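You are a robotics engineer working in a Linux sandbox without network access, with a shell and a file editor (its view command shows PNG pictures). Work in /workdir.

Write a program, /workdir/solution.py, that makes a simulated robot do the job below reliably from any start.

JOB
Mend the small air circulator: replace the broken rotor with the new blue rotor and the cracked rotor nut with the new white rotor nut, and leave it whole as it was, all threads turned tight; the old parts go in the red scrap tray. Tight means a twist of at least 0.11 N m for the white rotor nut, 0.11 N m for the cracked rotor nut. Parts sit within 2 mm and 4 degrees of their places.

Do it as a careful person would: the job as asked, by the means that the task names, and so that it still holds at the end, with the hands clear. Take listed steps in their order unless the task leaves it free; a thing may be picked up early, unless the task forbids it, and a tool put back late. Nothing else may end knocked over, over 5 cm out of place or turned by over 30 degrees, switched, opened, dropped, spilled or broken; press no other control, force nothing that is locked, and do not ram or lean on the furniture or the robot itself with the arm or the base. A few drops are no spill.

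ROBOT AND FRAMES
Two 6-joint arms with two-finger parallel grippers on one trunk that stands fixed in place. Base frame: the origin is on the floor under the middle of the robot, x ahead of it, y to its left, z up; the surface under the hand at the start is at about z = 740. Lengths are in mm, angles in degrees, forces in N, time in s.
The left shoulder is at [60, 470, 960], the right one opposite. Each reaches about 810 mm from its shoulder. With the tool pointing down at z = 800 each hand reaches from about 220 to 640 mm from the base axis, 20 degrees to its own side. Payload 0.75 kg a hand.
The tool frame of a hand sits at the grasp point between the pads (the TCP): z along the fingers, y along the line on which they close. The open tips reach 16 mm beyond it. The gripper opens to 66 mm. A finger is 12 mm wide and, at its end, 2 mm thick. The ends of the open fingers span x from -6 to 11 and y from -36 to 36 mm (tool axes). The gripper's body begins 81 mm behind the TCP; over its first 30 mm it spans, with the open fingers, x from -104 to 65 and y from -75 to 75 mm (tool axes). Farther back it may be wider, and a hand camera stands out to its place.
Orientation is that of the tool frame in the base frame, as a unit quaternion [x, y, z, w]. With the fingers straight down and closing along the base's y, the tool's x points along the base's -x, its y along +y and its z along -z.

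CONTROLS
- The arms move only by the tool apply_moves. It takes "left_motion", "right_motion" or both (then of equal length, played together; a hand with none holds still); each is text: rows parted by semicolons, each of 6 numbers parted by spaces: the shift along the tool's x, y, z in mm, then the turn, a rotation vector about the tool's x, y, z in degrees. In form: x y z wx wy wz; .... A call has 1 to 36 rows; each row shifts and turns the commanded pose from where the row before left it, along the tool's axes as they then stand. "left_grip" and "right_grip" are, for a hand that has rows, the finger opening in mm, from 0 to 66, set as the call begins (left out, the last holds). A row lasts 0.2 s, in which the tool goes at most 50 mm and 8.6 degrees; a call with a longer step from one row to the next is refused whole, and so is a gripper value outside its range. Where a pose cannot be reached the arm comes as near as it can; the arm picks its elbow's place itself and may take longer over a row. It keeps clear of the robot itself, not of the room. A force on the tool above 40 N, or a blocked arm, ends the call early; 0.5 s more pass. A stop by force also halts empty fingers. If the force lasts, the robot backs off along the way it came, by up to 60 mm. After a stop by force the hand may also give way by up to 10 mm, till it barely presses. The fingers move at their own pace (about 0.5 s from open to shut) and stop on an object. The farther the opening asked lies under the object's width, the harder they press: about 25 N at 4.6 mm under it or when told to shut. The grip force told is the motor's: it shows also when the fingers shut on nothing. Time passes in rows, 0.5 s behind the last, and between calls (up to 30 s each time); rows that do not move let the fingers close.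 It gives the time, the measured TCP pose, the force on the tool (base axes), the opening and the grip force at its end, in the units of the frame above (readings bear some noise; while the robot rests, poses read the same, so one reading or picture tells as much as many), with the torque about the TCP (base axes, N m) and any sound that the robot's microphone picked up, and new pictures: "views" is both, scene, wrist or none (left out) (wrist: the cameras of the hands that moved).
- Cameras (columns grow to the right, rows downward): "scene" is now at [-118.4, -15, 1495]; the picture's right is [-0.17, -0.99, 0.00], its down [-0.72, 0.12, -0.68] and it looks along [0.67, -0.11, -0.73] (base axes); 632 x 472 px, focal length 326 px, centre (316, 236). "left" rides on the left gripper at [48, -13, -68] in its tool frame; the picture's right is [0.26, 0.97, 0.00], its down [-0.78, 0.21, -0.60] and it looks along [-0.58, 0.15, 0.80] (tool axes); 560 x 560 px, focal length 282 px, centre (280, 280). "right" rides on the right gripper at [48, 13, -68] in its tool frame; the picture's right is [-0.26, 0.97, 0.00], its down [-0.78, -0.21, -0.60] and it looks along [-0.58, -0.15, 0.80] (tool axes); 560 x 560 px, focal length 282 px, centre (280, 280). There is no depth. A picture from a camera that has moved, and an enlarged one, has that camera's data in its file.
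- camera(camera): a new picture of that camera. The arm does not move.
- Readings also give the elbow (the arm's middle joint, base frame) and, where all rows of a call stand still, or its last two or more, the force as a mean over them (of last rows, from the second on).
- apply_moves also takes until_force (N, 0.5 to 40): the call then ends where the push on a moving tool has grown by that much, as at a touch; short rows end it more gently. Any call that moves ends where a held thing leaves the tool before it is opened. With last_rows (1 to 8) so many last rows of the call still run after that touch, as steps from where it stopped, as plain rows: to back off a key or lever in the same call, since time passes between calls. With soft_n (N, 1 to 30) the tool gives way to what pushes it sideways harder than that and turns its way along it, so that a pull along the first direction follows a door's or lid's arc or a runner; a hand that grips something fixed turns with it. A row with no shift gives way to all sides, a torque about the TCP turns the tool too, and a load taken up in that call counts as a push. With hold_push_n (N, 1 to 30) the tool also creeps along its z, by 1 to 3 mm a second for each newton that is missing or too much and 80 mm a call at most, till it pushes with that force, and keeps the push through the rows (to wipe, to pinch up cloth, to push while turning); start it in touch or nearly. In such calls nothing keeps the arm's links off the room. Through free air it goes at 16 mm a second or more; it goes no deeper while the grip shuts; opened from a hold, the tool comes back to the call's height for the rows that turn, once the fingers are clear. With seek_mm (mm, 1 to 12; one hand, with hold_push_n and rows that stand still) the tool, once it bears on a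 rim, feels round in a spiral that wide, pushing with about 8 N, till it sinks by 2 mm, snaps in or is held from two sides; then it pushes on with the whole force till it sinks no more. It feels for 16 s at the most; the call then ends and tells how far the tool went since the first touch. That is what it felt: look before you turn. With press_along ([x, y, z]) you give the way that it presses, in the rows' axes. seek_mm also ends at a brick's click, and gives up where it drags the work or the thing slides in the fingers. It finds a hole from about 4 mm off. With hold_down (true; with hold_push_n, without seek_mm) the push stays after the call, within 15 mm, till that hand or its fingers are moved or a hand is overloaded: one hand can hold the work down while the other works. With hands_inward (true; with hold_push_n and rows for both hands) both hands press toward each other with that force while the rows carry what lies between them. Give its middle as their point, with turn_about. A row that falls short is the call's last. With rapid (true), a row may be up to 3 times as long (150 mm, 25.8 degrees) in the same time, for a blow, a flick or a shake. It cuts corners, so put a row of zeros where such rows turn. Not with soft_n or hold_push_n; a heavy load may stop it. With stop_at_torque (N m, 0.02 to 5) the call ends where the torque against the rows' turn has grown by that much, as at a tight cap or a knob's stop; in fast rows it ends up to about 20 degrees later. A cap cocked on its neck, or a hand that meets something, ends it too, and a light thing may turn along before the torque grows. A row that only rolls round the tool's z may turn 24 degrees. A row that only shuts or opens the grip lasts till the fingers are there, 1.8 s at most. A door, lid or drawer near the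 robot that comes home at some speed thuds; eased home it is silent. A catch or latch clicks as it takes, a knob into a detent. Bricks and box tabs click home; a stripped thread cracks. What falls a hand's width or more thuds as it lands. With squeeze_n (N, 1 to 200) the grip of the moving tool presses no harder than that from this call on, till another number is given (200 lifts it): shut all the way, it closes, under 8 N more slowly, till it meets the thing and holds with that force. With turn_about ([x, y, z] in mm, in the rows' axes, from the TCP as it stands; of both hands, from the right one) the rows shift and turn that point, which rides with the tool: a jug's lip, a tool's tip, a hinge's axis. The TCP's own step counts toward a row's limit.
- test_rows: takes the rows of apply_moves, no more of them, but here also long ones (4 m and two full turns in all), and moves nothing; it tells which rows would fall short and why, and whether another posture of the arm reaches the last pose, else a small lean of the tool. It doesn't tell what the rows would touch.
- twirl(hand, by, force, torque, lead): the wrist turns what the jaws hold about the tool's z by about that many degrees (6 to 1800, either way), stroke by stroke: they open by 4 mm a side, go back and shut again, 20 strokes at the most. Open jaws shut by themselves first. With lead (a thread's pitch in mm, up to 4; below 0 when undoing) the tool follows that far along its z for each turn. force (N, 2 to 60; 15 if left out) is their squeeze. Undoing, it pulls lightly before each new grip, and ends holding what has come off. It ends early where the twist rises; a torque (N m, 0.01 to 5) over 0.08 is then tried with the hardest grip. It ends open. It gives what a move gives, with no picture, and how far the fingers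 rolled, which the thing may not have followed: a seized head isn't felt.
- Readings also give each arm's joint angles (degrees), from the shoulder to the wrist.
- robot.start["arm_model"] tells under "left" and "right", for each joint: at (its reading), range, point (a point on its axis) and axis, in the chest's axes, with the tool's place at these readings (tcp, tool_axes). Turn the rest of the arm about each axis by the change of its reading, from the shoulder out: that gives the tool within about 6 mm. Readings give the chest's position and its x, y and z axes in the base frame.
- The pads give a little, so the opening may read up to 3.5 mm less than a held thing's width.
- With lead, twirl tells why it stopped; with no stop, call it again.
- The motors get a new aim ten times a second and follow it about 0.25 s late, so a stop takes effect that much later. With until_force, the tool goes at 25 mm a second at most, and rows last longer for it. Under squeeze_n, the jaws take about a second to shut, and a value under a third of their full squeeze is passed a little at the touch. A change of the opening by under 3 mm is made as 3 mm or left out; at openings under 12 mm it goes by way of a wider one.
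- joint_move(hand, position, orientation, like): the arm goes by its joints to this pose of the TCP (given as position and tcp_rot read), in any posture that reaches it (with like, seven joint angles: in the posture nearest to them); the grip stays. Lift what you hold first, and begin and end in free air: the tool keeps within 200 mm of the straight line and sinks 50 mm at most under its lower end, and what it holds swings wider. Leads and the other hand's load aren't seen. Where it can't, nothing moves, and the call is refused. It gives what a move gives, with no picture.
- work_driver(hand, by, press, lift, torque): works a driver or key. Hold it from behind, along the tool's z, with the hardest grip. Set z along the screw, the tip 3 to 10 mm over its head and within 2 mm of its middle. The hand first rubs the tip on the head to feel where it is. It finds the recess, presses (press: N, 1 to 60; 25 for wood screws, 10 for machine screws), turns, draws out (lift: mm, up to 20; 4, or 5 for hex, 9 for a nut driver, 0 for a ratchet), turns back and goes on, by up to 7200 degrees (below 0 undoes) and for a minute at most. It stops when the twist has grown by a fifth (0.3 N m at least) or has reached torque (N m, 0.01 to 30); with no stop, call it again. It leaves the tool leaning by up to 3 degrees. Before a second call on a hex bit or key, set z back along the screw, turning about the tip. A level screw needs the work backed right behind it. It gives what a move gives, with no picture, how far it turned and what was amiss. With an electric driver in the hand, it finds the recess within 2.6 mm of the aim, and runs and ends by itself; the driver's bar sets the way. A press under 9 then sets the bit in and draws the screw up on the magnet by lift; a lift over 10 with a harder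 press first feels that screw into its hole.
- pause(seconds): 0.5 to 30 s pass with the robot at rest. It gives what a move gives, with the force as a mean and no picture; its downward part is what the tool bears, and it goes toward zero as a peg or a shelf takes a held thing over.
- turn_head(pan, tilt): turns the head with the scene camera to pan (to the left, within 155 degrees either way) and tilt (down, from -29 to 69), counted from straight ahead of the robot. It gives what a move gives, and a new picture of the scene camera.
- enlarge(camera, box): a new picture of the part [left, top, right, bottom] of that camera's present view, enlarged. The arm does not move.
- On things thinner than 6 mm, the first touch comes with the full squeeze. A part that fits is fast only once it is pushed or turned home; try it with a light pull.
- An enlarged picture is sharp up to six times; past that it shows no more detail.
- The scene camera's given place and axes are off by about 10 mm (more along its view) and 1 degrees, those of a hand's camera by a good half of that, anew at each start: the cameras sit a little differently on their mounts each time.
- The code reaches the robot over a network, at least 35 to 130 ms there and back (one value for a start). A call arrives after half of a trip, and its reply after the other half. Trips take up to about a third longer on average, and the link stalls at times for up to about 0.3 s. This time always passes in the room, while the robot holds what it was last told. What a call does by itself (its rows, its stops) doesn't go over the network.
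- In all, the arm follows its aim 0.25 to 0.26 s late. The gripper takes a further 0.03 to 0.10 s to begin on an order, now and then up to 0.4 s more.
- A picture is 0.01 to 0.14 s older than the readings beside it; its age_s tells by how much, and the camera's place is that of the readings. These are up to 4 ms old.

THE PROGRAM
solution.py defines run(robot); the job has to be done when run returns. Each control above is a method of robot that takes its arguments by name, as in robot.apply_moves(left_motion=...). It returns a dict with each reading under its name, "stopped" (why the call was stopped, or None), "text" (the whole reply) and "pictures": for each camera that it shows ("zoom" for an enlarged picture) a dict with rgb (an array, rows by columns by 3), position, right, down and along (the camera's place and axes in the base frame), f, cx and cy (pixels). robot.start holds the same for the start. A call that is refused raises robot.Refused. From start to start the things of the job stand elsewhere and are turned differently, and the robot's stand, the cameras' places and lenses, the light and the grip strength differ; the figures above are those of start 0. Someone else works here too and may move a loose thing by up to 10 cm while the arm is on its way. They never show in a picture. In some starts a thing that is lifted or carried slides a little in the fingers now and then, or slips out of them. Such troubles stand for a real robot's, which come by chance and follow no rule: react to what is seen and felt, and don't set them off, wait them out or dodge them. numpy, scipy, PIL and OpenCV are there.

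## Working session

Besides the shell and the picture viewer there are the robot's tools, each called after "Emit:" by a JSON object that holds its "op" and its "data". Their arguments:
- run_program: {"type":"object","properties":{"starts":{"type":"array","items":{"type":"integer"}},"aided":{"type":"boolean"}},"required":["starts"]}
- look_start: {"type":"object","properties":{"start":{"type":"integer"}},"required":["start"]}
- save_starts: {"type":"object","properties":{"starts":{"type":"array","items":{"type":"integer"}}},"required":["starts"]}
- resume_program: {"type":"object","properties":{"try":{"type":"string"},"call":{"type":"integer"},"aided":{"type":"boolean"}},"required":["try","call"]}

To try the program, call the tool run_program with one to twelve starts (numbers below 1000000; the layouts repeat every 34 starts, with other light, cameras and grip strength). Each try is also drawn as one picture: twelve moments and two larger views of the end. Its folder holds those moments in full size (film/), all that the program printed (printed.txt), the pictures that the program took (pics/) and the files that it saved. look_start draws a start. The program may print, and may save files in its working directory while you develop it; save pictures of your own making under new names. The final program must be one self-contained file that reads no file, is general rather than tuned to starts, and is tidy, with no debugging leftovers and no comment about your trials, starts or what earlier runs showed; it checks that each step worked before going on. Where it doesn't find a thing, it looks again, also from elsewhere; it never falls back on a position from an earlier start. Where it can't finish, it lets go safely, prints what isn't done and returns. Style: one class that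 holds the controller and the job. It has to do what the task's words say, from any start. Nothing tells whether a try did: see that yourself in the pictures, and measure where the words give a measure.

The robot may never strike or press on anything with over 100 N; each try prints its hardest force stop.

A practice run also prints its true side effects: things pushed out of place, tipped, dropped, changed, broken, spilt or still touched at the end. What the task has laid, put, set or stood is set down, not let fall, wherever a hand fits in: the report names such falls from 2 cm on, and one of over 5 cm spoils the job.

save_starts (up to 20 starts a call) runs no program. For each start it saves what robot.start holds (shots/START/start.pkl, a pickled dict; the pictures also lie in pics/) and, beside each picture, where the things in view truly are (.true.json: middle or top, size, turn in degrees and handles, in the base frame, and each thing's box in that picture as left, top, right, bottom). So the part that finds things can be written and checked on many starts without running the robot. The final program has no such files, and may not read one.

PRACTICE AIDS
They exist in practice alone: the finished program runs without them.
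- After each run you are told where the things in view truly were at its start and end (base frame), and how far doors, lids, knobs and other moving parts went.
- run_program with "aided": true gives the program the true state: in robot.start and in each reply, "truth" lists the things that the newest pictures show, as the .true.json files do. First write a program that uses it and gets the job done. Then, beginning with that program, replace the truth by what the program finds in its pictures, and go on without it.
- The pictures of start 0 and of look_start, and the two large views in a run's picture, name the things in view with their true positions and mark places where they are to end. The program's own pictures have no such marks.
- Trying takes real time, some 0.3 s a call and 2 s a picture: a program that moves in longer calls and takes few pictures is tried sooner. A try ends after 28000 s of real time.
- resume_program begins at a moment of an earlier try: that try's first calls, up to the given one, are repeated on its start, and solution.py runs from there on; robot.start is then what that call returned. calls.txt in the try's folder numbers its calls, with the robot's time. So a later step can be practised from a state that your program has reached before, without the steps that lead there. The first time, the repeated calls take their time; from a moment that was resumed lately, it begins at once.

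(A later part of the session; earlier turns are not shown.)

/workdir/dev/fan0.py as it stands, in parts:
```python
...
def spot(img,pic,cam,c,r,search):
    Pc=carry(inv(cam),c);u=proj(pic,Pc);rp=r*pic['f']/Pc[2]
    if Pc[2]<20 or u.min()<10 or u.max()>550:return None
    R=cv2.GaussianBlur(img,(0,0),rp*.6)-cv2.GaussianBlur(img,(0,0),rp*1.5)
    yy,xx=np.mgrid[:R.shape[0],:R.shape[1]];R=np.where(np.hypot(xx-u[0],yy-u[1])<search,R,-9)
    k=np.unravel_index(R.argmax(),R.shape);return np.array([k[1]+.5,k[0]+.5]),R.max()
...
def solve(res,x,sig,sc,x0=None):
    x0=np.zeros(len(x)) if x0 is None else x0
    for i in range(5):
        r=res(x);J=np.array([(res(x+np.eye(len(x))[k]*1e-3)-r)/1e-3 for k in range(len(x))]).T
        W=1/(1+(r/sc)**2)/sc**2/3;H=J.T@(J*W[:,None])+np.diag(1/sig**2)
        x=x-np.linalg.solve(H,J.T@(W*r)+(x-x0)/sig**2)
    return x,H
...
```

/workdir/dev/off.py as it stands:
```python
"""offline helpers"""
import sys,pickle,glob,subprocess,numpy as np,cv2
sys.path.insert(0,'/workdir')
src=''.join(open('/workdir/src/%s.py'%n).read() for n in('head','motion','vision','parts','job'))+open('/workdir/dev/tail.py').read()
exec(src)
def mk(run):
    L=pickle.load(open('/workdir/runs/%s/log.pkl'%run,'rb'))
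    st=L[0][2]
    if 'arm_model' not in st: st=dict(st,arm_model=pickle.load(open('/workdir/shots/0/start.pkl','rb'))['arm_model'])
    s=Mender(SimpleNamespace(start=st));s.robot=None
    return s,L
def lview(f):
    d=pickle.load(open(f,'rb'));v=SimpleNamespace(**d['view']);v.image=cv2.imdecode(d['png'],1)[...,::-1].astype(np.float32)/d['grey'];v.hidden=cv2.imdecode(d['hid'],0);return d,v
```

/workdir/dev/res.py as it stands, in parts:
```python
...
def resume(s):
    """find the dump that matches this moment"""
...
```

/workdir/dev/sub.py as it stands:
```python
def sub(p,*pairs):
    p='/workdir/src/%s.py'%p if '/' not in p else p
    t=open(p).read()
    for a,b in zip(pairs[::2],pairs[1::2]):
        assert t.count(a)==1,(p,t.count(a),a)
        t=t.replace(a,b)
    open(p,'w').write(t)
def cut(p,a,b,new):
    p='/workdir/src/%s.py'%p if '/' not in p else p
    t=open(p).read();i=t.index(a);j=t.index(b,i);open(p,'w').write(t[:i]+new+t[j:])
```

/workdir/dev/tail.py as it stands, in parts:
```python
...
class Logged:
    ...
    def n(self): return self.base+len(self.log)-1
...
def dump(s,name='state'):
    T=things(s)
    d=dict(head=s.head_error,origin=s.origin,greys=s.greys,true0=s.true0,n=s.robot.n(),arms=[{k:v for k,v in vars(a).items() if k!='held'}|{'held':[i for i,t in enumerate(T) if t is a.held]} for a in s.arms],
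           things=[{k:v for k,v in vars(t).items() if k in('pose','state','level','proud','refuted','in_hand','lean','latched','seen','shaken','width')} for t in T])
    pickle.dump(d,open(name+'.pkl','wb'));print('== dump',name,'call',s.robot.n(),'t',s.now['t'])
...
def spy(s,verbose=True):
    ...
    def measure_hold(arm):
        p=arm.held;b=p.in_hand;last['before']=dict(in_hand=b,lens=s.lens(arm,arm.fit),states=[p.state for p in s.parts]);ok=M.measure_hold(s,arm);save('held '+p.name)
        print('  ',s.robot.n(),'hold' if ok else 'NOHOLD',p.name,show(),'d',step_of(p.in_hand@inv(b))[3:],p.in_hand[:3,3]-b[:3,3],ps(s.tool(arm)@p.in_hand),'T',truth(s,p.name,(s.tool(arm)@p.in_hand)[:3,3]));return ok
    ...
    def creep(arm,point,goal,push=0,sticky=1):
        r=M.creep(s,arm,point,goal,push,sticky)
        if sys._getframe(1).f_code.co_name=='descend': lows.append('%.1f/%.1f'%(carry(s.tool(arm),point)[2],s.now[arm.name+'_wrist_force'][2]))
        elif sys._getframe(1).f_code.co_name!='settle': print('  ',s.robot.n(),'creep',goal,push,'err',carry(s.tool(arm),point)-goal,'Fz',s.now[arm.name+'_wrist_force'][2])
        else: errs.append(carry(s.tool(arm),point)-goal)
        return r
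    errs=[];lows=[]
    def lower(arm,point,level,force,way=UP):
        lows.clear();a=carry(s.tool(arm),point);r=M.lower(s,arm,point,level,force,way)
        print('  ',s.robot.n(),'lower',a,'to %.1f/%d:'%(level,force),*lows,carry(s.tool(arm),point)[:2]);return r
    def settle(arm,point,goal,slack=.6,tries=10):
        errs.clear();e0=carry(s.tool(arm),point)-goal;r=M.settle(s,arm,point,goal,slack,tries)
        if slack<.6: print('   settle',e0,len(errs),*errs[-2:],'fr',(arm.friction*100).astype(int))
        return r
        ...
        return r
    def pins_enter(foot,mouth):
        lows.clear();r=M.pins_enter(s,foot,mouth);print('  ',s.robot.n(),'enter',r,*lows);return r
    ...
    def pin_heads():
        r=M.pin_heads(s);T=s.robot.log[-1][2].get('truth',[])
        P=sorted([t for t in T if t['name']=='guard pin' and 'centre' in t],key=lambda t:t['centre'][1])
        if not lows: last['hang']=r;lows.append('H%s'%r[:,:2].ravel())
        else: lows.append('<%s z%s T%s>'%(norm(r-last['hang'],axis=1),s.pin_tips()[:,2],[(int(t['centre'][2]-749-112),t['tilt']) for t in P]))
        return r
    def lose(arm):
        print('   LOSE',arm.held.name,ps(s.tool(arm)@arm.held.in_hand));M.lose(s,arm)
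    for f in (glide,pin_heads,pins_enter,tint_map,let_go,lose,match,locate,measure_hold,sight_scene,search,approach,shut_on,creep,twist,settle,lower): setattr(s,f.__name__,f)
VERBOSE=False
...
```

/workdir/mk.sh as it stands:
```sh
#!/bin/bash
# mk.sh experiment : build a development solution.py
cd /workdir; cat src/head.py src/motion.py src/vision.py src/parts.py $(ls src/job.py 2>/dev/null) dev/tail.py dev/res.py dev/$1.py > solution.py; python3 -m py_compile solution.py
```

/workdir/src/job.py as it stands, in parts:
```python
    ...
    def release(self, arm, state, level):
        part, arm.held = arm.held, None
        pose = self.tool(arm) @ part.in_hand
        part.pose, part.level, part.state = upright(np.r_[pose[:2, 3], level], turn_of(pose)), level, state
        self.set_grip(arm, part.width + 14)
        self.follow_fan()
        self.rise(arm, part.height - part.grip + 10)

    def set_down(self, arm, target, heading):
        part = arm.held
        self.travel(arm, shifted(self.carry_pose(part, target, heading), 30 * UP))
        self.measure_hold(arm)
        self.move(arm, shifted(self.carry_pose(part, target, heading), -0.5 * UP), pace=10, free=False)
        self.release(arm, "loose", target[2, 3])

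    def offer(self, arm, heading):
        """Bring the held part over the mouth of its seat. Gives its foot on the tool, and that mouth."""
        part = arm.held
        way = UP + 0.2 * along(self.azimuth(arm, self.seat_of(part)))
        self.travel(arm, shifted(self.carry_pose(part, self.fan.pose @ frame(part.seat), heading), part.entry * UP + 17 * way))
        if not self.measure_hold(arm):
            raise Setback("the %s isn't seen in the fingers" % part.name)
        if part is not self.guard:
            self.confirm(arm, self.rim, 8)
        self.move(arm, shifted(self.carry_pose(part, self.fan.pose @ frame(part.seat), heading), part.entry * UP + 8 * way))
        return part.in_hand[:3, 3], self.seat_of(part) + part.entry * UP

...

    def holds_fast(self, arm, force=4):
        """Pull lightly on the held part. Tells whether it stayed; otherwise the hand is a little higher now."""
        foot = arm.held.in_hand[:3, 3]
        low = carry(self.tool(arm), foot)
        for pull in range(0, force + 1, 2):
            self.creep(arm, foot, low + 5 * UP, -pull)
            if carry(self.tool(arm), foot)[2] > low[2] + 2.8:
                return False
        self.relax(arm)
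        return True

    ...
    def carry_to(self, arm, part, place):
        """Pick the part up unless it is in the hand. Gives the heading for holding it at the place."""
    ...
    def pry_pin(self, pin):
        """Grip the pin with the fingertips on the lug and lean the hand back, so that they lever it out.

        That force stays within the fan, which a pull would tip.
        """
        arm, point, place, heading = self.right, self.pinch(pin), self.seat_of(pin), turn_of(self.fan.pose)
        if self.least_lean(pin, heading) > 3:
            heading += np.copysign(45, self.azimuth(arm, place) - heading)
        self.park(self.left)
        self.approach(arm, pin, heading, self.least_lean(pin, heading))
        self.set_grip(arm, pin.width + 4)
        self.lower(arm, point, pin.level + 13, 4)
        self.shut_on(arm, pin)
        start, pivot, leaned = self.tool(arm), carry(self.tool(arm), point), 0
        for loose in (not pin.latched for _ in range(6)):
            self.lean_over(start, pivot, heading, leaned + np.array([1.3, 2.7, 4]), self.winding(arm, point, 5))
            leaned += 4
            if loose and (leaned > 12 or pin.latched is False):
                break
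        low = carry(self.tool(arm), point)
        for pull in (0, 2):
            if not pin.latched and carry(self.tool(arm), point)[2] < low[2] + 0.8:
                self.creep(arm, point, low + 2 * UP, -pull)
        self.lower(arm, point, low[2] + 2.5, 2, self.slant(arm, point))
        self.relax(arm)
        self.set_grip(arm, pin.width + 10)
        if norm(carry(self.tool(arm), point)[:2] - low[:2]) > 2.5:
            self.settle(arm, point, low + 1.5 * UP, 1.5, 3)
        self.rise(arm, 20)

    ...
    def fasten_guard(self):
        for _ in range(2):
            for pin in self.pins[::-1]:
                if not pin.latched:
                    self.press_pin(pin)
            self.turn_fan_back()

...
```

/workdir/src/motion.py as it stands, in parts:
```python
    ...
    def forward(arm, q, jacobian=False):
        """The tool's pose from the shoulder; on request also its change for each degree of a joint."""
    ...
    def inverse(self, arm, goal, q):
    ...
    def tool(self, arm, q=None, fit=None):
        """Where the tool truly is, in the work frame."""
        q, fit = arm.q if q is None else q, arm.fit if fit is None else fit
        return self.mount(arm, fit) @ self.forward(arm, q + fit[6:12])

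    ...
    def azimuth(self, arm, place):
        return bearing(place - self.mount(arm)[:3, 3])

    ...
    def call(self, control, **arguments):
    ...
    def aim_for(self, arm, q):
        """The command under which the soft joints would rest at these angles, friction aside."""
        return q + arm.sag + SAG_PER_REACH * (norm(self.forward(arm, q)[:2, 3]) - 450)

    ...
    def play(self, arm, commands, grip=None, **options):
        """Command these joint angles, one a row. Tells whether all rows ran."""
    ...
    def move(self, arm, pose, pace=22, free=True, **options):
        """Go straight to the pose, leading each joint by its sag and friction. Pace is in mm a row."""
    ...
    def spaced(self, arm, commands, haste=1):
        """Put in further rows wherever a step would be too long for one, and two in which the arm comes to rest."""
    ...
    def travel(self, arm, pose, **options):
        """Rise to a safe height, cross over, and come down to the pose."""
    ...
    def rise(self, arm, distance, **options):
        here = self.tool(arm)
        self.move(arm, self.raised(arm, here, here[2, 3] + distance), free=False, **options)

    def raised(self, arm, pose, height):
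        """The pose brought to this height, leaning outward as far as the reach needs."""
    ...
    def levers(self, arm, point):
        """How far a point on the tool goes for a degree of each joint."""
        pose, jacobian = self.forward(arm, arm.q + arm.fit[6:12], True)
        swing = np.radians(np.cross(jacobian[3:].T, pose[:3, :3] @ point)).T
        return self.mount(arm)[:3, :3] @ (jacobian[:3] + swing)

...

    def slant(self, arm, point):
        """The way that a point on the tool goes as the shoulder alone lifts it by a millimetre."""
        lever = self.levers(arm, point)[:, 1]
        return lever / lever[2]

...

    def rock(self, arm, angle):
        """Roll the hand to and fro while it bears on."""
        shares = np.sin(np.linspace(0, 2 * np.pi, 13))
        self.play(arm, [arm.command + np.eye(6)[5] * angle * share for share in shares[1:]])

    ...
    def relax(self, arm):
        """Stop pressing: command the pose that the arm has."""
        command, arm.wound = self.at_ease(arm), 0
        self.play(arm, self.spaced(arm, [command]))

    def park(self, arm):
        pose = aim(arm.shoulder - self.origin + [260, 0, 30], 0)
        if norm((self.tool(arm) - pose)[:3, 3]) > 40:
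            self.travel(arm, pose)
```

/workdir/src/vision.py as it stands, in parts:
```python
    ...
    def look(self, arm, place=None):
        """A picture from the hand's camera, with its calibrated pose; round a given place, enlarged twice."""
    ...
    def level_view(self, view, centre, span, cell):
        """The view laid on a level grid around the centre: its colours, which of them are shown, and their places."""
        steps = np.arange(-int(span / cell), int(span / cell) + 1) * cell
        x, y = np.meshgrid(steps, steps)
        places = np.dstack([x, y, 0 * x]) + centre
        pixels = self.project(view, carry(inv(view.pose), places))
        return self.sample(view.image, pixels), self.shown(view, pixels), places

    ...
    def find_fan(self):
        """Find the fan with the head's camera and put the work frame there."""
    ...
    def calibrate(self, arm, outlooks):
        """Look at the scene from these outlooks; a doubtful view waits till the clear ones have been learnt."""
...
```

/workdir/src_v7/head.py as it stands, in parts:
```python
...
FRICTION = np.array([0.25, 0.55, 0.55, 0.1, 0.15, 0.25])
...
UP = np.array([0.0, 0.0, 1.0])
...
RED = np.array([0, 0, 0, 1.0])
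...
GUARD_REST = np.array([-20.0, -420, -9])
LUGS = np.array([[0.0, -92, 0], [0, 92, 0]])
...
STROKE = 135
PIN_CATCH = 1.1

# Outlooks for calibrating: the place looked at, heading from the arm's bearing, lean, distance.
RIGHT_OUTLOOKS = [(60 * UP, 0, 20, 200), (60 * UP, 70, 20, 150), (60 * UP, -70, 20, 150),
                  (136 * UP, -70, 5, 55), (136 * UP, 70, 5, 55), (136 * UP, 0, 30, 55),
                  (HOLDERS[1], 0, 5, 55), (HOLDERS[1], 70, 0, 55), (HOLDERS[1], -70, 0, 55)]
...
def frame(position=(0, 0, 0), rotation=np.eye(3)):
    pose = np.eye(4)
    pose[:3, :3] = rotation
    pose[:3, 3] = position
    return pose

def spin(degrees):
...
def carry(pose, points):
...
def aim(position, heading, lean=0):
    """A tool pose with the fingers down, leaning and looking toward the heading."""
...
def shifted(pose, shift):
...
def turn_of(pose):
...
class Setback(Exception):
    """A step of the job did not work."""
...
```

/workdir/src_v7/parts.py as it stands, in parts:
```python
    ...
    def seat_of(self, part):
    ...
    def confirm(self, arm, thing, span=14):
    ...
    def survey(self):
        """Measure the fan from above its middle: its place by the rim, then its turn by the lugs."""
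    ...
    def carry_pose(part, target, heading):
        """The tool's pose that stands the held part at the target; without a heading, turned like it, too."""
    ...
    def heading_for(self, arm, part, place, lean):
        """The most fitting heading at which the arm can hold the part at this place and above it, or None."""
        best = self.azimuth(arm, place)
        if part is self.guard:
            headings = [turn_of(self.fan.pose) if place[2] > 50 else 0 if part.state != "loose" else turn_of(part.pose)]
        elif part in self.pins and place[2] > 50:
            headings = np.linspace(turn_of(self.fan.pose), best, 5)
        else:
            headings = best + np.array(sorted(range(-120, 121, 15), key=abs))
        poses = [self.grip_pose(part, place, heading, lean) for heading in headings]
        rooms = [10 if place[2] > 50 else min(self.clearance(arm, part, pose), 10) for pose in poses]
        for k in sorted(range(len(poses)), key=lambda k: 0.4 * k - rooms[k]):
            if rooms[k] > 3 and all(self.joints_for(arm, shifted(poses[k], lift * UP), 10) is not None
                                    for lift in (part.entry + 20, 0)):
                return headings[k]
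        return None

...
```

View /workdir/pics/m.png

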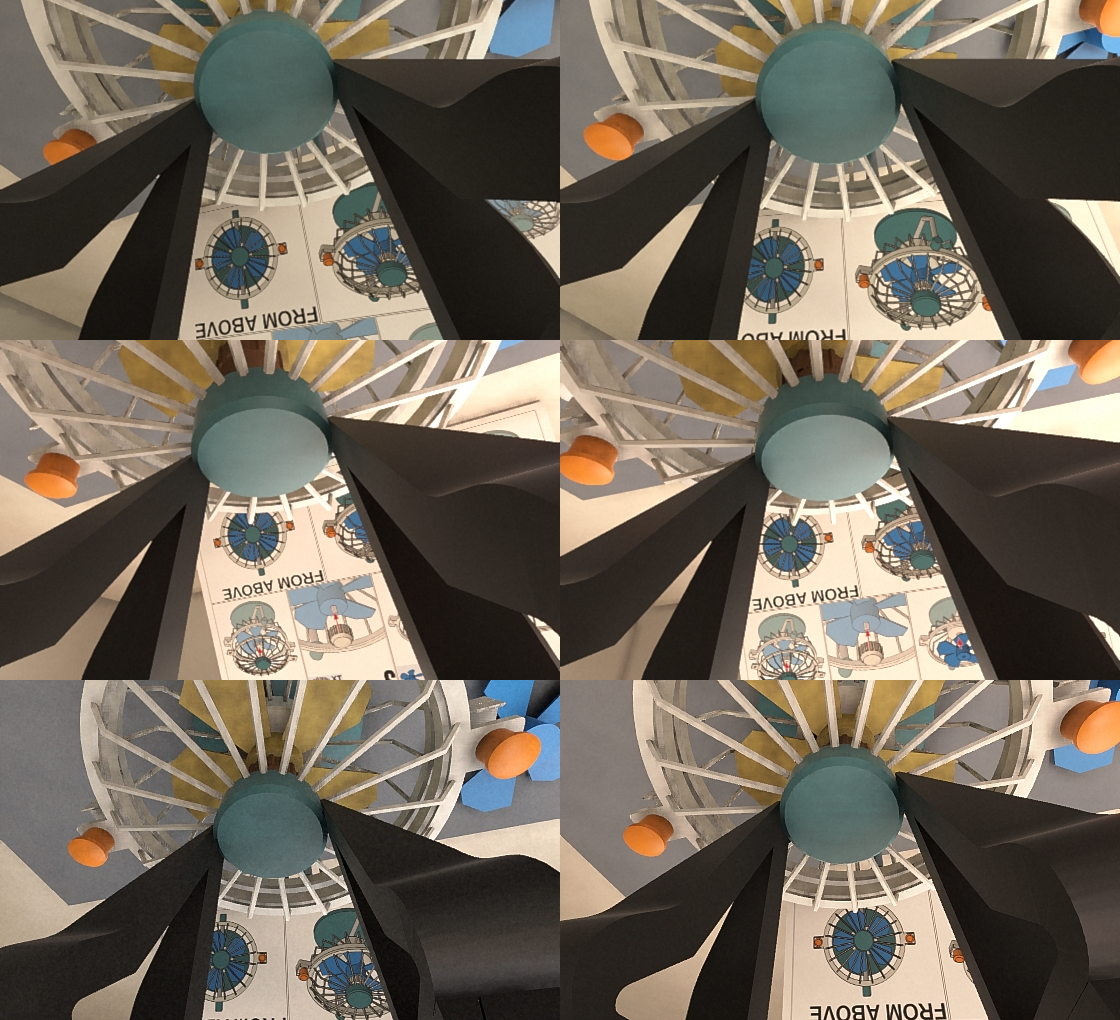

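```bash
cd /workdir && cat dev/t_lag.py; python3 dev/t_lag.py 071_start20 141 160 | cut -c1-170;python3 dev/t_lag.py 071_start17 121 139 | cut -c1-170
```

```text
exec(open('/workdir/dev/off.py').read())
np.set_printoptions(precision=2,suppress=True,linewidth=200)
run,a,b=sys.argv[1],int(sys.argv[2]),int(sys.argv[3])
s,L=mk(run);arm=s.right;cmd=None
for k in range(1,b):
    n,kw,r,_=L[k]
    if 'right_position' not in r: continue
    q0=arm.q;s.now=r;s.read_arm(arm)
    if n=='joint_move' and kw['hand']=='right':
        P=frame(np.array(kw['position'])-arm.shoulder,Rotation.from_quat(kw['orientation']).as_matrix());cmd=s.inverse(arm,P,arm.q)
    elif n=='apply_moves' and 'right_motion' in kw and cmd is not None:
        rows=kw['right_motion'].split(';')
        for row in rows: P=P@nudge(np.array(row.split(),float))
        c0=cmd;cmd=s.inverse(arm,P,cmd)
        if k>=a: print(k,len(rows),'dc',cmd-c0,'dq',arm.q-q0,'lag',cmd-arm.q,'z%.1f'%(r['right_position'][2]-749))
141 6 dc [ 0.03 -0.81 -4.78  0.05  4.67 -0.23] dq [-0.01 -0.22 -4.6  -0.    4.71  0.  ] lag [-0.01 -2.02 -0.97 -0.09  0.01 -0.08] z171.2
142 4 dc [-0.03  1.36  0.6  -0.05 -0.54 -0.26] dq [ 0.02  0.04 -0.25 -0.1  -0.07  0.  ] lag [-0.05 -0.7  -0.13 -0.04 -0.46 -0.34] z172.1
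144 5 dc [-0.6  -1.68  3.23  0.83 -2.39 -0.61] dq [-0.35  0.07  2.93  0.48 -2.56 -0.5 ] lag [-0.29 -2.45  0.17  0.3  -0.29 -0.45] z156.1
146 3 dc [ 0.67 -0.16  0.49  0.   -0.33 -0.03] dq [ 0.01  0.01  0.04  0.   -0.07 -0.1 ] lag [ 0.37 -2.62  0.63  0.3  -0.55 -0.38] z155.8
147 3 dc [-0.   -0.18  0.52  0.   -0.34 -0.01] dq [ 0.1  -0.41  1.03  0.3  -0.66  0.  ] lag [ 0.27 -2.39  0.12  0.   -0.23 -0.39] z154.5
148 3 dc [-0.71  0.    0.19  0.   -0.19 -0.01] dq [-0.21 -0.02  0.13  0.1  -0.07 -0.2 ] lag [-0.23 -2.37  0.18 -0.09 -0.35 -0.19] z154.0
149 3 dc [ 0.54  0.05  0.11  0.   -0.15 -0.  ] dq [ 0.02 -0.02  0.4   0.01 -0.29  0.  ] lag [ 0.29 -2.3  -0.12 -0.1  -0.21 -0.2 ] z152.1
150 3 dc [-0.    0.14 -0.07  0.   -0.07 -0.  ] dq [-0.02 -0.04  0.08 -0.01  0.15  0.  ] lag [ 0.3  -2.13 -0.27 -0.09 -0.44 -0.2 ] z152.0
151 3 dc [ 0.    0.14 -0.07  0.   -0.07 -0.  ] dq [ 0.    0.03 -0.06  0.   -0.02 -0.  ] lag [ 0.3  -2.02 -0.28 -0.09 -0.48 -0.2 ] z152.0
152 3 dc [-0.    0.14 -0.07  0.   -0.07 -0.  ] dq [ 0.   -0.02  0.03 -0.   -0.11 -0.  ] lag [ 0.3  -1.86 -0.38 -0.09 -0.45 -0.2 ] z152.0
153 3 dc [ 0.    0.14 -0.07  0.   -0.07 -0.  ] dq [0. 0. 0. 0. 0. 0.] lag [ 0.3  -1.72 -0.45 -0.09 -0.52 -0.21] z152.0
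154 3 dc [ 0.    0.14 -0.07  0.   -0.07 -0.  ] dq [ 0.02 -0.02  0.04  0.01 -0.25  0.  ] lag [ 0.28 -1.57 -0.56 -0.1  -0.34 -0.21] z152.0
155 3 dc [-0.    0.04  0.12  0.   -0.16 -0.  ] dq [ 0.   -0.01 -0.02  0.   -0.01 -0.  ] lag [ 0.28 -1.52 -0.42 -0.1  -0.48 -0.21] z152.2
156 3 dc [-0.    0.01  0.17  0.   -0.18 -0.01] dq [0. 0. 0. 0. 0. 0.] lag [ 0.28 -1.5  -0.25 -0.1  -0.66 -0.22] z152.2
157 3 dc [ 0.    0.01  0.17  0.   -0.18 -0.01] dq [-0.    0.01 -0.01 -0.   -0.22 -0.  ] lag [ 0.28 -1.51 -0.07 -0.09 -0.63 -0.23] z152.1
158 3 dc [ 0.   -0.14  0.45  0.   -0.31 -0.01] dq [-0.    0.03 -0.07 -0.   -0.33  0.  ] lag [ 0.29 -1.67  0.46 -0.09 -0.61 -0.24] z152.3
159 3 dc [ 0.   -0.25  0.65  0.   -0.4  -0.01] dq [ 0.05 -0.11  0.38 -0.08 -0.47 -0.  ] lag [ 0.24 -1.81  0.72 -0.01 -0.54 -0.25] z151.4
121 11 dc [ -0.38 -10.78  -9.97  -0.03  20.85  -0.23] dq [ -0.12 -11.03  -9.51  -0.17  20.61  -0.  ] lag [-0.23 -1.68 -1.32  0.21  0.09 -0.2 ] z188.5
122 22 dc [ 49.27  19.87 -32.84  -0.    13.74  47.77] dq [ 48.84  19.13 -33.8    0.18  14.29  47.6 ] lag [ 0.19 -0.93 -0.36  0.03 -0.46 -0.03] z194.1
123 6 dc [-0.74  0.31  5.31 -0.19 -4.4  -0.48] dq [-0.28  0.11  4.38  0.01 -4.33 -0.4 ] lag [-0.27 -0.72  0.57 -0.16 -0.52 -0.11] z170.2
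125 5 dc [ 0.41 -1.63  2.98  0.41 -2.33 -0.41] dq [ 0.    0.03  2.92  0.1  -2.2  -0.2 ] lag [ 0.13 -2.38  0.63  0.15 -0.66 -0.32] z154.7
127 3 dc [ 0.36  0.1   0.01  0.   -0.11 -0.  ] dq [ 0.26 -0.04  0.42  0.02 -0.46 -0.  ] lag [ 0.23 -2.24  0.22  0.12 -0.31 -0.32] z152.9
128 3 dc [-0.77  0.11 -0.01  0.   -0.1  -0.  ] dq [-0.36 -0.    0.09  0.08  0.09 -0.4 ] lag [-0.18 -2.13  0.13  0.05 -0.5   0.07] z152.5
129 3 dc [ 0.72  0.13 -0.05  0.   -0.09  0.35] dq [ 0.27 -0.06  0.62 -0.01 -0.71  0.3 ] lag [ 0.27 -1.94 -0.54  0.06  0.12  0.13] z149.8
130 3 dc [-0.75  0.13 -0.05  0.   -0.08 -0.  ] dq [-0.16 -0.   -0.02  0.01 -0.01 -0.  ] lag [-0.32 -1.8  -0.57  0.05  0.05  0.12] z149.9
131 3 dc [ 0.    0.13 -0.05  0.   -0.08 -0.  ] dq [-0.05 -0.    0.    0.02  0.01 -0.  ] lag [-0.27 -1.66 -0.63  0.03 -0.04  0.12] z149.9
132 3 dc [ 0.74  0.14 -0.05  0.   -0.08 -0.  ] dq [ 0.16 -0.02 -0.3  -0.01  0.21  0.  ] lag [ 0.32 -1.51 -0.38  0.04 -0.33  0.12] z151.6
133 3 dc [-0.75  0.12 -0.02  0.   -0.1  -0.  ] dq [-0.15  0.01  0.01  0.12  0.   -0.  ] lag [-0.28 -1.4  -0.42 -0.07 -0.43  0.11] z151.5
134 3 dc [ 0.    0.13 -0.04  0.   -0.09 -0.  ] dq [-0.13  0.   -0.   -0.01 -0.    0.  ] lag [-0.15 -1.27 -0.45 -0.06 -0.52  0.11] z151.5
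135 3 dc [ 0.71  0.13 -0.04  0.   -0.09 -0.57] dq [ 0.19 -0.01  0.01 -0.   -0.79 -0.2 ] lag [ 0.37 -1.13 -0.5  -0.06  0.18 -0.26] z151.6
136 3 dc [-0.75 -0.18  0.52  0.   -0.34  0.69] dq [-0.19  0.05  0.18  0.   -0.14  0.2 ] lag [-0.19 -1.36 -0.16 -0.06 -0.02  0.23] z150.2
137 3 dc [ 0.75 -0.18  0.52  0.   -0.34 -0.7 ] dq [ 0.1  -0.02  0.13  0.    0.03 -0.3 ] lag [ 0.46 -1.52  0.23 -0.06 -0.39 -0.16] z149.7
138 3 dc [ 0.   -0.16  0.48  0.   -0.32  0.6 ] dq [ 0.17 -0.55  1.06 -0.41 -1.02  0.1 ] lag [ 0.3  -1.13 -0.34  0.36  0.3   0.34] z149.4
```

```bash
cd /workdir && cat > dev/p4.py <<'E'
def main(s):
    arm,guard=s.right,s.guard;np.set_printoptions(precision=1)
    s.park(s.left);s.park(arm);s.find_fan()
    E=np.eye(6);foot=np.array([0,0,45.])
    pose=s.raised(arm,aim(0,8),225);pose[2,3]=205
    for name,drop,g,fl in (('z',1,.4,.4),('z',1,0,.6),('z',.6,.3,0),('j2',1,.4,.4),('mix',1,.4,.4),('z',1,.7,.4))*2:
        s.travel(arm,shifted(pose,15*UP));s.move(arm,pose);P=[];az=s.azimuth(arm,0*UP);goal=carry(pose,foot)
        for k in range(20):
            miss=goal-carry(s.tool(arm),foot);L=s.levers(arm,foot);neutral=s.aim_for(arm,arm.q)
            c=s.inverse(arm,shifted(s.forward(arm,arm.command),-drop*UP),arm.command)
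            if name!='z':
                d=np.zeros(6);d[[0,1,4]]=np.linalg.solve(L[:,[0,1,4]],-drop*UP)
                c=arm.command+d if name=='j2' else (c+arm.command+d)/2
                if k==0: c[1]=max(c[1],neutral[1]+.4);c[2]=c[2] if name=='mix' else neutral[2]
            a,b=np.linalg.solve(L[:2,[0,4]],miss[:2])
            c[4]+=g*b
            if abs(a)>.035: c[0]=neutral[0]+np.sign(a)*max(np.sign(a)*(c[0]-neutral[0]),fl*.25)+.7*a
            s.play(arm,s.spaced(arm,[c]))
            P.append(spin(-az*UP)@(carry(s.tool(arm),foot)-goal))
        P=np.array(P);Q=P[6:];z=np.linspace(Q[0,2],Q[-1,2],60);r=np.interp(-z,np.maximum.accumulate(-Q[:,2]),Q[:,0])
        print('EXP',name,drop,g,fl,'q3 %d'%arm.q[2],'z0 %.0f z %.0f r %.2f +- %.2f t %.2f dzmax %.1f'%(P[0,2],P[-1,2],r.mean(),r.std(),np.sqrt((Q[:,1]**2).mean()),-np.diff(Q[:,2]).min()),'\n   r',(P[:,0]*10).round().astype(int),'dz',(-np.diff(P[:,2])*10).round().astype(int),'t',(P[:,1]*10).round().astype(int))
E
./mk.sh p4
```

```text
(no output)
```

Emit:
{"op": "run_program", "data": {"starts": [17,20,26,9], "aided": true}}

```text
start 17: the program ran to its end; ended at 361 s after 282 calls; force stops 0; side effects: none; picture: runs/072_start17/film.png
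truly, at the start (base frame, mm): blue rotor middle [570.0, -11.0, 763.0], turned -90.0 degrees; front guard middle [520.0, -185.0, 864.0], turned -90.0 degrees; white rotor nut middle [387.0, -115.0, 758.0], turned 53.0 degrees; guard pin middle [520.0, -93.0, 854.0], turned -90.0 degrees; guard pin middle [520.0, -277.0, 854.0], turned -90.0 degrees; broken rotor middle [513.0, -188.0, 835.0], turned -90.0 degrees; cracked rotor nut middle [520.0, -185.0, 858.0], turned -90.0 degrees; red scrap tray top [500.0, 169.0, 753.0], turned -90.0 degrees; small fan body middle [520.0, -185.0, 804.0], turned -90.0 degrees; red scrap tray middle [500.0, 169.0, 760.0], turned -90.0 degrees; fan parts board middle [500.0, -120.0, 750.0], turned -90.0 degrees; small air circulator leaflet middle [823.0, -193.0, 873.0], turned -98.0 degrees
truly, at the end (base frame, mm): blue rotor middle [570.0, -11.0, 763.0], turned -90.0 degrees; front guard middle [520.0, -185.0, 864.0], turned -90.0 degrees; white rotor nut middle [387.0, -115.0, 758.0], turned 53.0 degrees; guard pin middle [520.0, -93.0, 854.0], turned -90.0 degrees; guard pin middle [520.0, -277.0, 854.0], turned -90.0 degrees; broken rotor middle [513.0, -188.0, 835.0], turned -90.0 degrees; cracked rotor nut middle [520.0, -185.0, 858.0], turned -90.0 degrees; red scrap tray top [500.0, 169.0, 753.0], turned -90.0 degrees; small fan body middle [520.0, -185.0, 804.0], turned -90.0 degrees; fan parts board middle [500.0, -120.0, 750.0], turned -90.0 degrees; small air circulator leaflet middle [823.0, -193.0, 873.0], turned -98.0 degrees; red scrap tray middle [500.0, 169.0, 760.0], turned -90.0 degrees

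start 20: the program ran to its end; ended at 359 s after 282 calls; force stops 0; side effects: none; picture: runs/072_start20/film.png
truly, at the start (base frame, mm): blue rotor middle [499.0, 98.0, 763.0], turned -90.0 degrees; front guard middle [470.0, -85.0, 864.0], turned -90.0 degrees; white rotor nut middle [335.0, -107.0, 758.0], turned -148.0 degrees; guard pin middle [470.0, 7.0, 854.0], turned -90.0 degrees; guard pin middle [470.0, -177.0, 854.0], turned -90.0 degrees; broken rotor middle [463.0, -88.0, 835.0], turned -90.0 degrees; red scrap tray top [450.0, 269.0, 753.0], turned -90.0 degrees; small fan body middle [470.0, -85.0, 804.0], turned -90.0 degrees; fan parts board middle [450.0, -20.0, 750.0], turned -90.0 degrees; red scrap tray middle [450.0, 269.0, 760.0], turned -90.0 degrees
truly, at the end (base frame, mm): blue rotor middle [499.0, 98.0, 763.0], turned -90.0 degrees; front guard middle [470.0, -85.0, 864.0], turned -90.0 degrees; white rotor nut middle [335.0, -107.0, 758.0], turned -148.0 degrees; guard pin middle [470.0, 7.0, 854.0], turned -90.0 degrees; guard pin middle [470.0, -177.0, 854.0], turned -90.0 degrees; broken rotor middle [463.0, -88.0, 835.0], turned -90.0 degrees; cracked rotor nut middle [470.0, -85.0, 858.0], turned -90.0 degrees; red scrap tray top [450.0, 269.0, 753.0], turned -90.0 degrees; small fan body middle [470.0, -85.0, 804.0], turned -90.0 degrees; fan parts board middle [450.0, -20.0, 750.0], turned -90.0 degrees; small air circulator leaflet middle [765.0, -8.0, 873.0], turned -100.0 degrees; red scrap tray middle [450.0, 269.0, 760.0], turned -90.0 degrees

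start 26: the program ran to its end; ended at 353 s after 282 calls; force stops 0; side effects: none; picture: runs/072_start26/film.png
truly, at the start (base frame, mm): blue rotor middle [520.0, 139.0, 763.0], turned -90.0 degrees; front guard middle [470.0, -35.0, 864.0], turned -90.0 degrees; white rotor nut middle [490.0, -213.0, 758.0], turned -116.0 degrees; guard pin middle [470.0, 57.0, 854.0], turned -90.0 degrees; guard pin middle [470.0, -127.0, 854.0], turned -90.0 degrees; broken rotor middle [463.0, -38.0, 835.0], turned -90.0 degrees; cracked rotor nut middle [470.0, -35.0, 858.0], turned -90.0 degrees; red scrap tray top [450.0, 319.0, 753.0], turned -90.0 degrees; small fan body middle [470.0, -35.0, 804.0], turned -90.0 degrees; fan parts board middle [450.0, 30.0, 750.0], turned -90.0 degrees; red scrap tray middle [450.0, 319.0, 760.0], turned -90.0 degrees
truly, at the end (base frame, mm): blue rotor middle [520.0, 139.0, 763.0], turned -90.0 degrees; front guard middle [470.0, -35.0, 864.0], turned -90.0 degrees; white rotor nut middle [490.0, -213.0, 758.0], turned -116.0 degrees; guard pin middle [470.0, 57.0, 854.0], turned -90.0 degrees; guard pin middle [470.0, -127.0, 854.0], turned -90.0 degrees; broken rotor middle [463.0, -38.0, 835.0], turned -90.0 degrees; cracked rotor nut middle [470.0, -35.0, 858.0], turned -90.0 degrees; red scrap tray top [450.0, 319.0, 753.0], turned -90.0 degrees; small fan body middle [470.0, -35.0, 804.0], turned -90.0 degrees; fan parts board middle [450.0, 30.0, 750.0], turned -90.0 degrees; red scrap tray middle [450.0, 319.0, 760.0], turned -90.0 degrees; small air circulator leaflet middle [769.0, -5.0, 873.0], turned -91.0 degrees

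start 9: the program ran to its end; ended at 343 s after 282 calls; force stops 0; side effects: none; picture: runs/072_start9/film.png
truly, at the start (base frame, mm): blue rotor middle [470.0, -11.0, 763.0], turned -90.0 degrees; front guard middle [420.0, -185.0, 864.0], turned -90.0 degrees; white rotor nut middle [427.0, -346.0, 758.0], turned 66.0 degrees; guard pin middle [420.0, -93.0, 854.0], turned -90.0 degrees; guard pin middle [420.0, -277.0, 854.0], turned -90.0 degrees; broken rotor middle [413.0, -188.0, 835.0], turned -90.0 degrees; red scrap tray top [400.0, 169.0, 753.0], turned -90.0 degrees; small fan body middle [420.0, -185.0, 804.0], turned -90.0 degrees; fan parts board middle [400.0, -120.0, 750.0], turned -90.0 degrees; red scrap tray middle [400.0, 169.0, 760.0], turned -90.0 degrees; small air circulator leaflet middle [708.0, -196.0, 873.0], turned -97.0 degrees
truly, at the end (base frame, mm): blue rotor middle [470.0, -11.0, 763.0], turned -90.0 degrees; front guard middle [420.0, -185.0, 864.0], turned -90.0 degrees; white rotor nut middle [427.0, -346.0, 758.0], turned 66.0 degrees; guard pin middle [420.0, -93.0, 854.0], turned -90.0 degrees; guard pin middle [420.0, -277.0, 854.0], turned -90.0 degrees; broken rotor middle [413.0, -188.0, 835.0], turned -90.0 degrees; red scrap tray top [400.0, 169.0, 753.0], turned -90.0 degrees; small fan body middle [420.0, -185.0, 804.0], turned -90.0 degrees; fan parts board middle [400.0, -120.0, 750.0], turned -90.0 degrees; small air circulator leaflet middle [708.0, -196.0, 873.0], turned -97.0 degrees; red scrap tray middle [400.0, 169.0, 760.0], turned -90.0 degrees
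```

```bash
cd /workdir && for d in runs/072_*; do echo == $d; grep -E 'EXP|Error' $d/out.txt | sort -s -k2,5 | cut -c5- | paste - - ; done
```

```text
== runs/072_start17
j2 1 0.4 0.4 q3 45 z0 -6 z -21 r -0.32 +- 0.88 t 0.25 dzmax 1.8 	j2 1 0.4 0.4 q3 44 z0 -0 z -15 r 0.29 +- 1.03 t 0.25 dzmax 3.3 
mix 1 0.4 0.4 q3 47 z0 0 z -20 r -0.26 +- 0.78 t 0.22 dzmax 3.7 	mix 1 0.4 0.4 q3 47 z0 -6 z -22 r -0.05 +- 1.02 t 0.28 dzmax 2.1 
z 0.6 0.3 0 q3 48 z0 -4 z -15 r 0.18 +- 0.57 t 0.17 dzmax 4.1 	z 0.6 0.3 0 q3 47 z0 -2 z -14 r 0.50 +- 0.41 t 0.52 dzmax 3.0 
z 1 0 0.6 q3 48 z0 -4 z -18 r 0.66 +- 0.35 t 0.23 dzmax 2.5 	z 1 0 0.6 q3 49 z0 -2 z -25 r 1.06 +- 0.41 t 0.39 dzmax 3.9 
z 1 0.4 0.4 q3 49 z0 -3 z -20 r 0.05 +- 0.41 t 0.27 dzmax 4.9 	z 1 0.4 0.4 q3 49 z0 -5 z -22 r -0.01 +- 0.59 t 0.37 dzmax 3.3 
z 1 0.7 0.4 q3 49 z0 -0 z -20 r -0.19 +- 0.53 t 0.33 dzmax 3.6 	z 1 0.7 0.4 q3 50 z0 -2 z -19 r 0.15 +- 0.58 t 0.61 dzmax 2.5 
== runs/072_start20
j2 1 0.4 0.4 q3 43 z0 -6 z -22 r 0.08 +- 0.96 t 0.16 dzmax 2.9 	j2 1 0.4 0.4 q3 43 z0 -6 z -22 r -0.18 +- 0.74 t 0.25 dzmax 3.5 
mix 1 0.4 0.4 q3 46 z0 -9 z -20 r 0.40 +- 1.24 t 0.38 dzmax 2.9 	mix 1 0.4 0.4 q3 46 z0 -3 z -13 r 0.74 +- 0.63 t 1.00 dzmax 2.4 
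z 0.6 0.3 0 q3 46 z0 -1 z -19 r -0.23 +- 0.46 t 0.37 dzmax 4.7 	z 0.6 0.3 0 q3 45 z0 2 z -15 r 0.14 +- 0.29 t 0.20 dzmax 3.1 
z 1 0 0.6 q3 48 z0 -6 z -23 r -2.72 +- 0.38 t 0.47 dzmax 2.6 	z 1 0 0.6 q3 48 z0 -4 z -29 r 0.02 +- 0.71 t 0.14 dzmax 3.5 
z 1 0.4 0.4 q3 47 z0 -4 z -23 r 0.10 +- 0.46 t 0.61 dzmax 3.7 	z 1 0.4 0.4 q3 48 z0 -2 z -25 r 0.22 +- 0.75 t 0.46 dzmax 4.9 
z 1 0.7 0.4 q3 47 z0 -1 z -19 r 0.31 +- 0.81 t 0.54 dzmax 3.2 	z 1 0.7 0.4 q3 48 z0 -4 z -23 r -0.01 +- 0.47 t 0.32 dzmax 3.3 
== runs/072_start26
j2 1 0.4 0.4 q3 44 z0 3 z -18 r -0.20 +- 1.20 t 0.79 dzmax 7.9 	j2 1 0.4 0.4 q3 44 z0 -1 z -21 r -0.12 +- 1.04 t 0.71 dzmax 4.2 
mix 1 0.4 0.4 q3 47 z0 -4 z -18 r -0.13 +- 1.13 t 0.63 dzmax 2.6 	mix 1 0.4 0.4 q3 47 z0 -9 z -17 r 0.37 +- 0.73 t 0.79 dzmax 2.0 
z 0.6 0.3 0 q3 48 z0 -6 z -13 r 1.08 +- 0.61 t 0.92 dzmax 1.1 	z 0.6 0.3 0 q3 48 z0 1 z -15 r 0.07 +- 0.30 t 0.28 dzmax 2.8 
z 1 0 0.6 q3 49 z0 0 z -20 r -0.61 +- 0.40 t 0.78 dzmax 4.1 	z 1 0 0.6 q3 48 z0 2 z -16 r 0.31 +- 0.41 t 0.39 dzmax 4.1 
z 1 0.4 0.4 q3 49 z0 -4 z -21 r -0.07 +- 0.37 t 0.43 dzmax 2.9 	z 1 0.4 0.4 q3 49 z0 2 z -19 r 0.04 +- 0.28 t 0.17 dzmax 2.0 
z 1 0.7 0.4 q3 49 z0 2 z -18 r 0.13 +- 0.67 t 0.31 dzmax 3.4 	z 1 0.7 0.4 q3 50 z0 2 z -22 r 0.05 +- 0.33 t 0.28 dzmax 3.5 
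== runs/072_start9
j2 1 0.4 0.4 q3 87 z0 -4 z -23 r -0.56 +- 0.83 t 0.56 dzmax 3.6 	j2 1 0.4 0.4 q3 87 z0 -1 z -19 r -0.08 +- 0.67 t 0.10 dzmax 4.4 
mix 1 0.4 0.4 q3 88 z0 -1 z -20 r -0.16 +- 0.79 t 0.37 dzmax 3.1 	mix 1 0.4 0.4 q3 88 z0 -2 z -20 r -0.13 +- 0.61 t 0.13 dzmax 1.8 
z 0.6 0.3 0 q3 88 z0 2 z -11 r 0.27 +- 0.39 t 0.27 dzmax 2.5 	z 0.6 0.3 0 q3 88 z0 0 z -11 r -0.05 +- 0.25 t 0.18 dzmax 1.4 
z 1 0 0.6 q3 89 z0 0 z -19 r 0.79 +- 0.39 t 0.10 dzmax 2.7 	z 1 0 0.6 q3 89 z0 -1 z -19 r -0.26 +- 0.61 t 0.34 dzmax 4.3 
z 1 0.4 0.4 q3 89 z0 -0 z -20 r -0.12 +- 0.24 t 0.34 dzmax 2.4 	z 1 0.4 0.4 q3 89 z0 -1 z -20 r 0.05 +- 0.34 t 0.37 dzmax 2.6 
z 1 0.7 0.4 q3 89 z0 0 z -19 r -0.03 +- 0.53 t 0.24 dzmax 2.6 	z 1 0.7 0.4 q3 89 z0 -0 z -19 r 0.02 +- 0.26 t 0.17 dzmax 1.8 
```

```bash
cd /workdir && python3 - <<'E'
exec(open('/workdir/dev/sub.py').read())
cut('motion','    def slant(self','    def rock(self','''    def settle(self, arm, point, goal, slack, tries):
        """Bring a point on the tool to the goal in free air, learning what it takes to move each joint. Gives the miss."""
        for attempt in range(tries + 1):
            miss = carry(self.tool(arm), point) - goal
            left = miss * UP * (abs(miss[2]) < 1.4)
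            if norm(miss - left) < slack or attempt == tries:
                return miss
            before = arm.q
            asked = self.creep(arm, point, goal + left)
            way, drift = np.sign(asked), (arm.q - before)[2]
            short = way * (before + asked - arm.q)
            short = np.clip(np.where(short > 0.8 * np.abs(asked), np.maximum(short, 0.1), short), -0.5, 0.5)
            arm.sag = arm.sag + 0.35 * short * way
            arm.sag[2] -= (drift + 0.3 * FRICTION[2] * np.sign(drift)) * (abs(drift) > 0.08)
            arm.friction = np.clip(arm.friction + 0.35 * short * [1, 0, 0, 0, 1, 0], FRICTION / 2, FRICTION + 0.3)

    def lower(self, arm, point, level, force):
        """Step a point on the tool down to this level, unless it bears with this force first. Gives the height reached.

        The shoulder makes the steps, and the wrist keeps to a line; they shake it so that its friction doesn't count.
        """
        push, idle = 0, 1.5
        start = place = carry(self.tool(arm), point)
        for _ in range(24):
            step = min(place[2] - level, 2)
            if step < 0.6 or push > force + 4:
                break
            self.creep(arm, point, np.r_[start[:2], place[2] - step], push, [1, 1, 1, 1, 0, 1])
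            before, place = place, carry(self.tool(arm), point)
            short, borne = step - (before - place)[2], self.now[arm.name + "_wrist_force"][2]
            if short < 0.3 * step:
                idle = min(idle, borne)
            elif short > 0.6 * step and borne > idle + force:
                break
            push += 0.7 * short * max(1, force / 6 * (short > 0))
        return place[2]

    def glide(self, arm, point, miss, skew):
        """Carry a downward move on by one fine step, steering against a point's miss and the hand's skew.

        The joints go on the way they came, so that their friction stays taken up.
        """
        command = self.inverse(arm, shifted(self.forward(arm, arm.command), -FINE_STEP * UP), arm.command)
        waist, wrist = np.linalg.solve(self.levers(arm, point)[:2, [0, 4]], -miss[:2])
        command[4] += 0.35 * wrist
        change, neutral = np.array([waist, 0, 0, 0, 0, skew]), self.aim_for(arm, arm.q)
        lead = np.sign(change) * np.maximum(np.sign(change) * (command - neutral), 0.3 * FRICTION) + 0.6 * change
        self.play(arm, self.spaced(arm, [np.where(np.abs(change) > [0.035, 1, 1, 1, 1, 0.12], neutral + lead, command)]))

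''')
cut('job','    def offer(self','    def holds_fast(','''    def land(self, arm, heading, offset=0):
        """Bring the held part over its seat and step it down till it is blocked. Yields its place from the seat's mouth."""
        part = arm.held

        def over(height):
            return self.carry_pose(part, shifted(self.fan.pose @ frame(part.seat), offset + (part.entry + height) * UP), heading)

        self.travel(arm, over(24))
        if not self.measure_hold(arm):
            raise Setback("the %s isn't seen in the fingers" % part.name)
        if part is not self.guard:
            self.confirm(arm, self.rim, 8)
        self.move(arm, over(12))
        foot, mouth = part.in_hand[:3, 3], self.seat_of(part) + part.entry * UP
        place, lag = carry(self.tool(arm), foot) - mouth, 0
        while lag < (5 if place[2] < 3 else 9) and not self.stop:
            yield place
            skew = turn_of(inv(self.fan.pose) @ self.tool(arm) @ part.in_hand) * (heading is None)
            self.glide(arm, foot, (place - offset) * (place[2] > 0), skew * (place[2] > 0))
            before, place = place, carry(self.tool(arm), foot) - mouth
            lag = max(0, lag + FINE_STEP - (before - place)[2])

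    def insert(self, arm, heading):
        """Put the held part on the shaft. Where it is blocked, come down anew on the likeliest untried spot."""
        part = arm.held
        spots = np.array([[x, y, 0] for x in range(-12, 13) for y in range(-12, 13)]) / 3
        odds = np.exp(-norm(spots, axis=1) ** 2 / 3.5)
        for _ in range(7):
            for place in self.land(arm, heading, spots[(np.exp(-norm(spots[:, None] - spots, axis=2) ** 4) @ odds).argmax()]):
                if place[2] < -part.bite - 2.5:
                    break
            if place[2] < -part.bite or part is self.new_nut and place[2] < 1 and self.holds_fast(arm):
                return
            odds *= 1 - 0.85 * np.exp(-norm((spots - place)[:, :2], axis=1) ** 4)
        raise Setback("the %s doesn't go into its place" % part.name)

    def pin_depths(self):
        """How deep in their holes the pins that hang in the held guard should be."""
        guard = inv(self.fan.pose) @ self.tool(self.right) @ self.guard.in_hand
        return self.guard.seat[2] + self.guard.entry - carry(guard, LUGS)[:, 2]

    def pin_patches(self):
        """How the pins in the held guard look from the hand: the log of their brightness, on a dark ground."""
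        view = self.look(self.right)
        view.pose = inv(self.tool(self.right) @ self.guard.in_hand) @ view.pose
        patches = [self.level_view(view, lug + 17 * UP, 24, 0.5) for lug in LUGS]
        return np.array([np.where(shown & (colours @ RED > 0.3), 4 + np.log(colours[..., 0] + 0.05), 0)
                         for colours, shown, _ in patches])

    def pins_enter(self):
        """Step the guard down till both pins are well into their holes. Tells whether they still hang as they did."""
        hanging, checked = None, 1.3
        for _ in self.land(self.right, None):
            depths = self.pin_depths()
            if hanging is None:
                hanging = self.pin_patches()
            elif depths.max() > checked + 0.5:
                patches, checked = self.pin_patches(), depths.max()
                if ((np.abs(patches - hanging) > 0.25).sum((1, 2)) > (patches + hanging > 0).sum((1, 2)) / 3 + 10).any():
                    break
                if depths.min() > 2.8:
                    return True
        return False

    def land_guard(self):
        """Lower the guard onto the fan. A pin left beside its hole would topple, so draw back from any such landing."""
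        arm, guard = self.right, self.guard
        for _ in range(8):
            if self.pins_enter():
                foot, level = guard.in_hand[:3, 3], self.seat_of(guard)[2] - 2
                self.lower(arm, foot, level, 3)
                if self.pin_depths().min() < guard.entry - 1.5:
                    self.rock(arm, 1.5)
                    self.lower(arm, foot, level, 4)
                if self.pin_depths().min() > guard.bite:
                    return
        raise Setback("the guard doesn't go into its place")

''')
sub('job','''low[2] + 2.5, 2, self.slant(arm, point))''','''low[2] + 2.5, 2)''')
sub('head','PIN_CATCH = 1.1\n','''FINE_STEP = 0.8
# The hand's heading from the guard's, at which its camera sees both pins.
GUARD_HEADING = 8
''')
sub('parts','''            headings = [turn_of(self.fan.pose) if place[2] > 50 else 0 if part.state != "loose" else turn_of(part.pose)]
''','''            turn = turn_of(self.fan.pose) if place[2] > 50 else turn_of(part.pose) * (part.state == "loose")
            headings = [turn + GUARD_HEADING]
''','part.entry + 20, 0','part.entry + 26, 0')
T='/workdir/dev/tail.py'
cut(T,'    def pins_enter(','    def lose(arm)','''    def land(arm,heading,offset=0):
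        lows.clear();last.pop('hang',None);P=[];az=s.azimuth(arm,s.fan.pose[:3,3]);part=arm.held
        try:
            for p in M.land(s,arm,heading,offset):
                P.append(np.r_[spin(-az*UP)@p,1.6*turn_of(inv(s.fan.pose)@s.tool(arm)@part.in_hand)*(heading is None)]);yield p
        finally:
            if P:
                P=np.array(P);k=np.abs(P[:,2]-.3).argmin()
                print('  ',s.robot.n(),'land',part.name,offset if np.any(offset) else '','n%d z0 %.0f at'%(len(P),P[0,2]),P[k],'end',P[-1],'F%.0f'%s.now[arm.name+'_wrist_force'][2],*lows[-2:])
    def pin_patches():
        r=M.pin_patches(s);T=s.robot.log[-1][2].get('truth',[])
        P=sorted([t for t in T if t['name']=='guard pin' and 'centre' in t],key=lambda t:t['centre'][1])
        h=last.setdefault('hang',r)
        if h is not r: lows.append('<%s A%s z%s T%s>'%((100*(np.abs(r-h)>.25).sum((1,2))/((r+h>0).sum((1,2))+1)).astype(int),(h>0).sum((1,2))//4,s.pin_depths(),[(int(t['centre'][2]-749-112),t['tilt']) for t in P]))
        return r
''')
sub(T,'glide,pin_heads,pins_enter,','land,pin_patches,',"=='descend'","=='lower'",'level,force,way=UP)','level,force)','level,force,way)','level,force)')
E
grep -n "slant\|descend\|pin_tips" src/*.py
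cat > dev/p5.py <<'E'
def pz(s):
    s.call('camera',camera='right')
    T=s.robot.log[-1][2].get('truth',[])
    P=sorted([t for t in T if t['name']=='guard pin' and 'centre' in t],key=lambda t:t['centre'][1]);s.tilt=max(t['tilt'] for t in P)
    return '%d%s e%s'%(s.robot.n(),[(int(t['centre'][2]-749-112),t['tilt']) for t in P],s.pin_depths())
def main(s):
    arm,guard=s.right,s.guard
    if not resume(s):
        s.park(s.left);s.park(s.right);s.find_fan();s.calibrate(s.right,RIGHT_OUTLOOKS);print()
        print('## 1');s.attempt('off',s.lay_guard_aside);dump(s,'s02')
    for j in range(4):
      s.survey();s.carry_to(arm,guard,s.seat_of(guard))
      for k in range(2):
        try: s.land_guard()
        except Setback as e: print('SETBACK',e)
        s.relax(arm);print('TRIAL',pz(s))
        if s.tilt>30: return
        if k<1 or j<3: s.rise(arm,25)
      if j<3: s.set_down(arm,frame(GUARD_REST),None)
    s.release(arm,'fitted',94);s.survey();s.fasten_guard();s.park(arm)
E
./mk.sh p5
```

```text
(no output)
```

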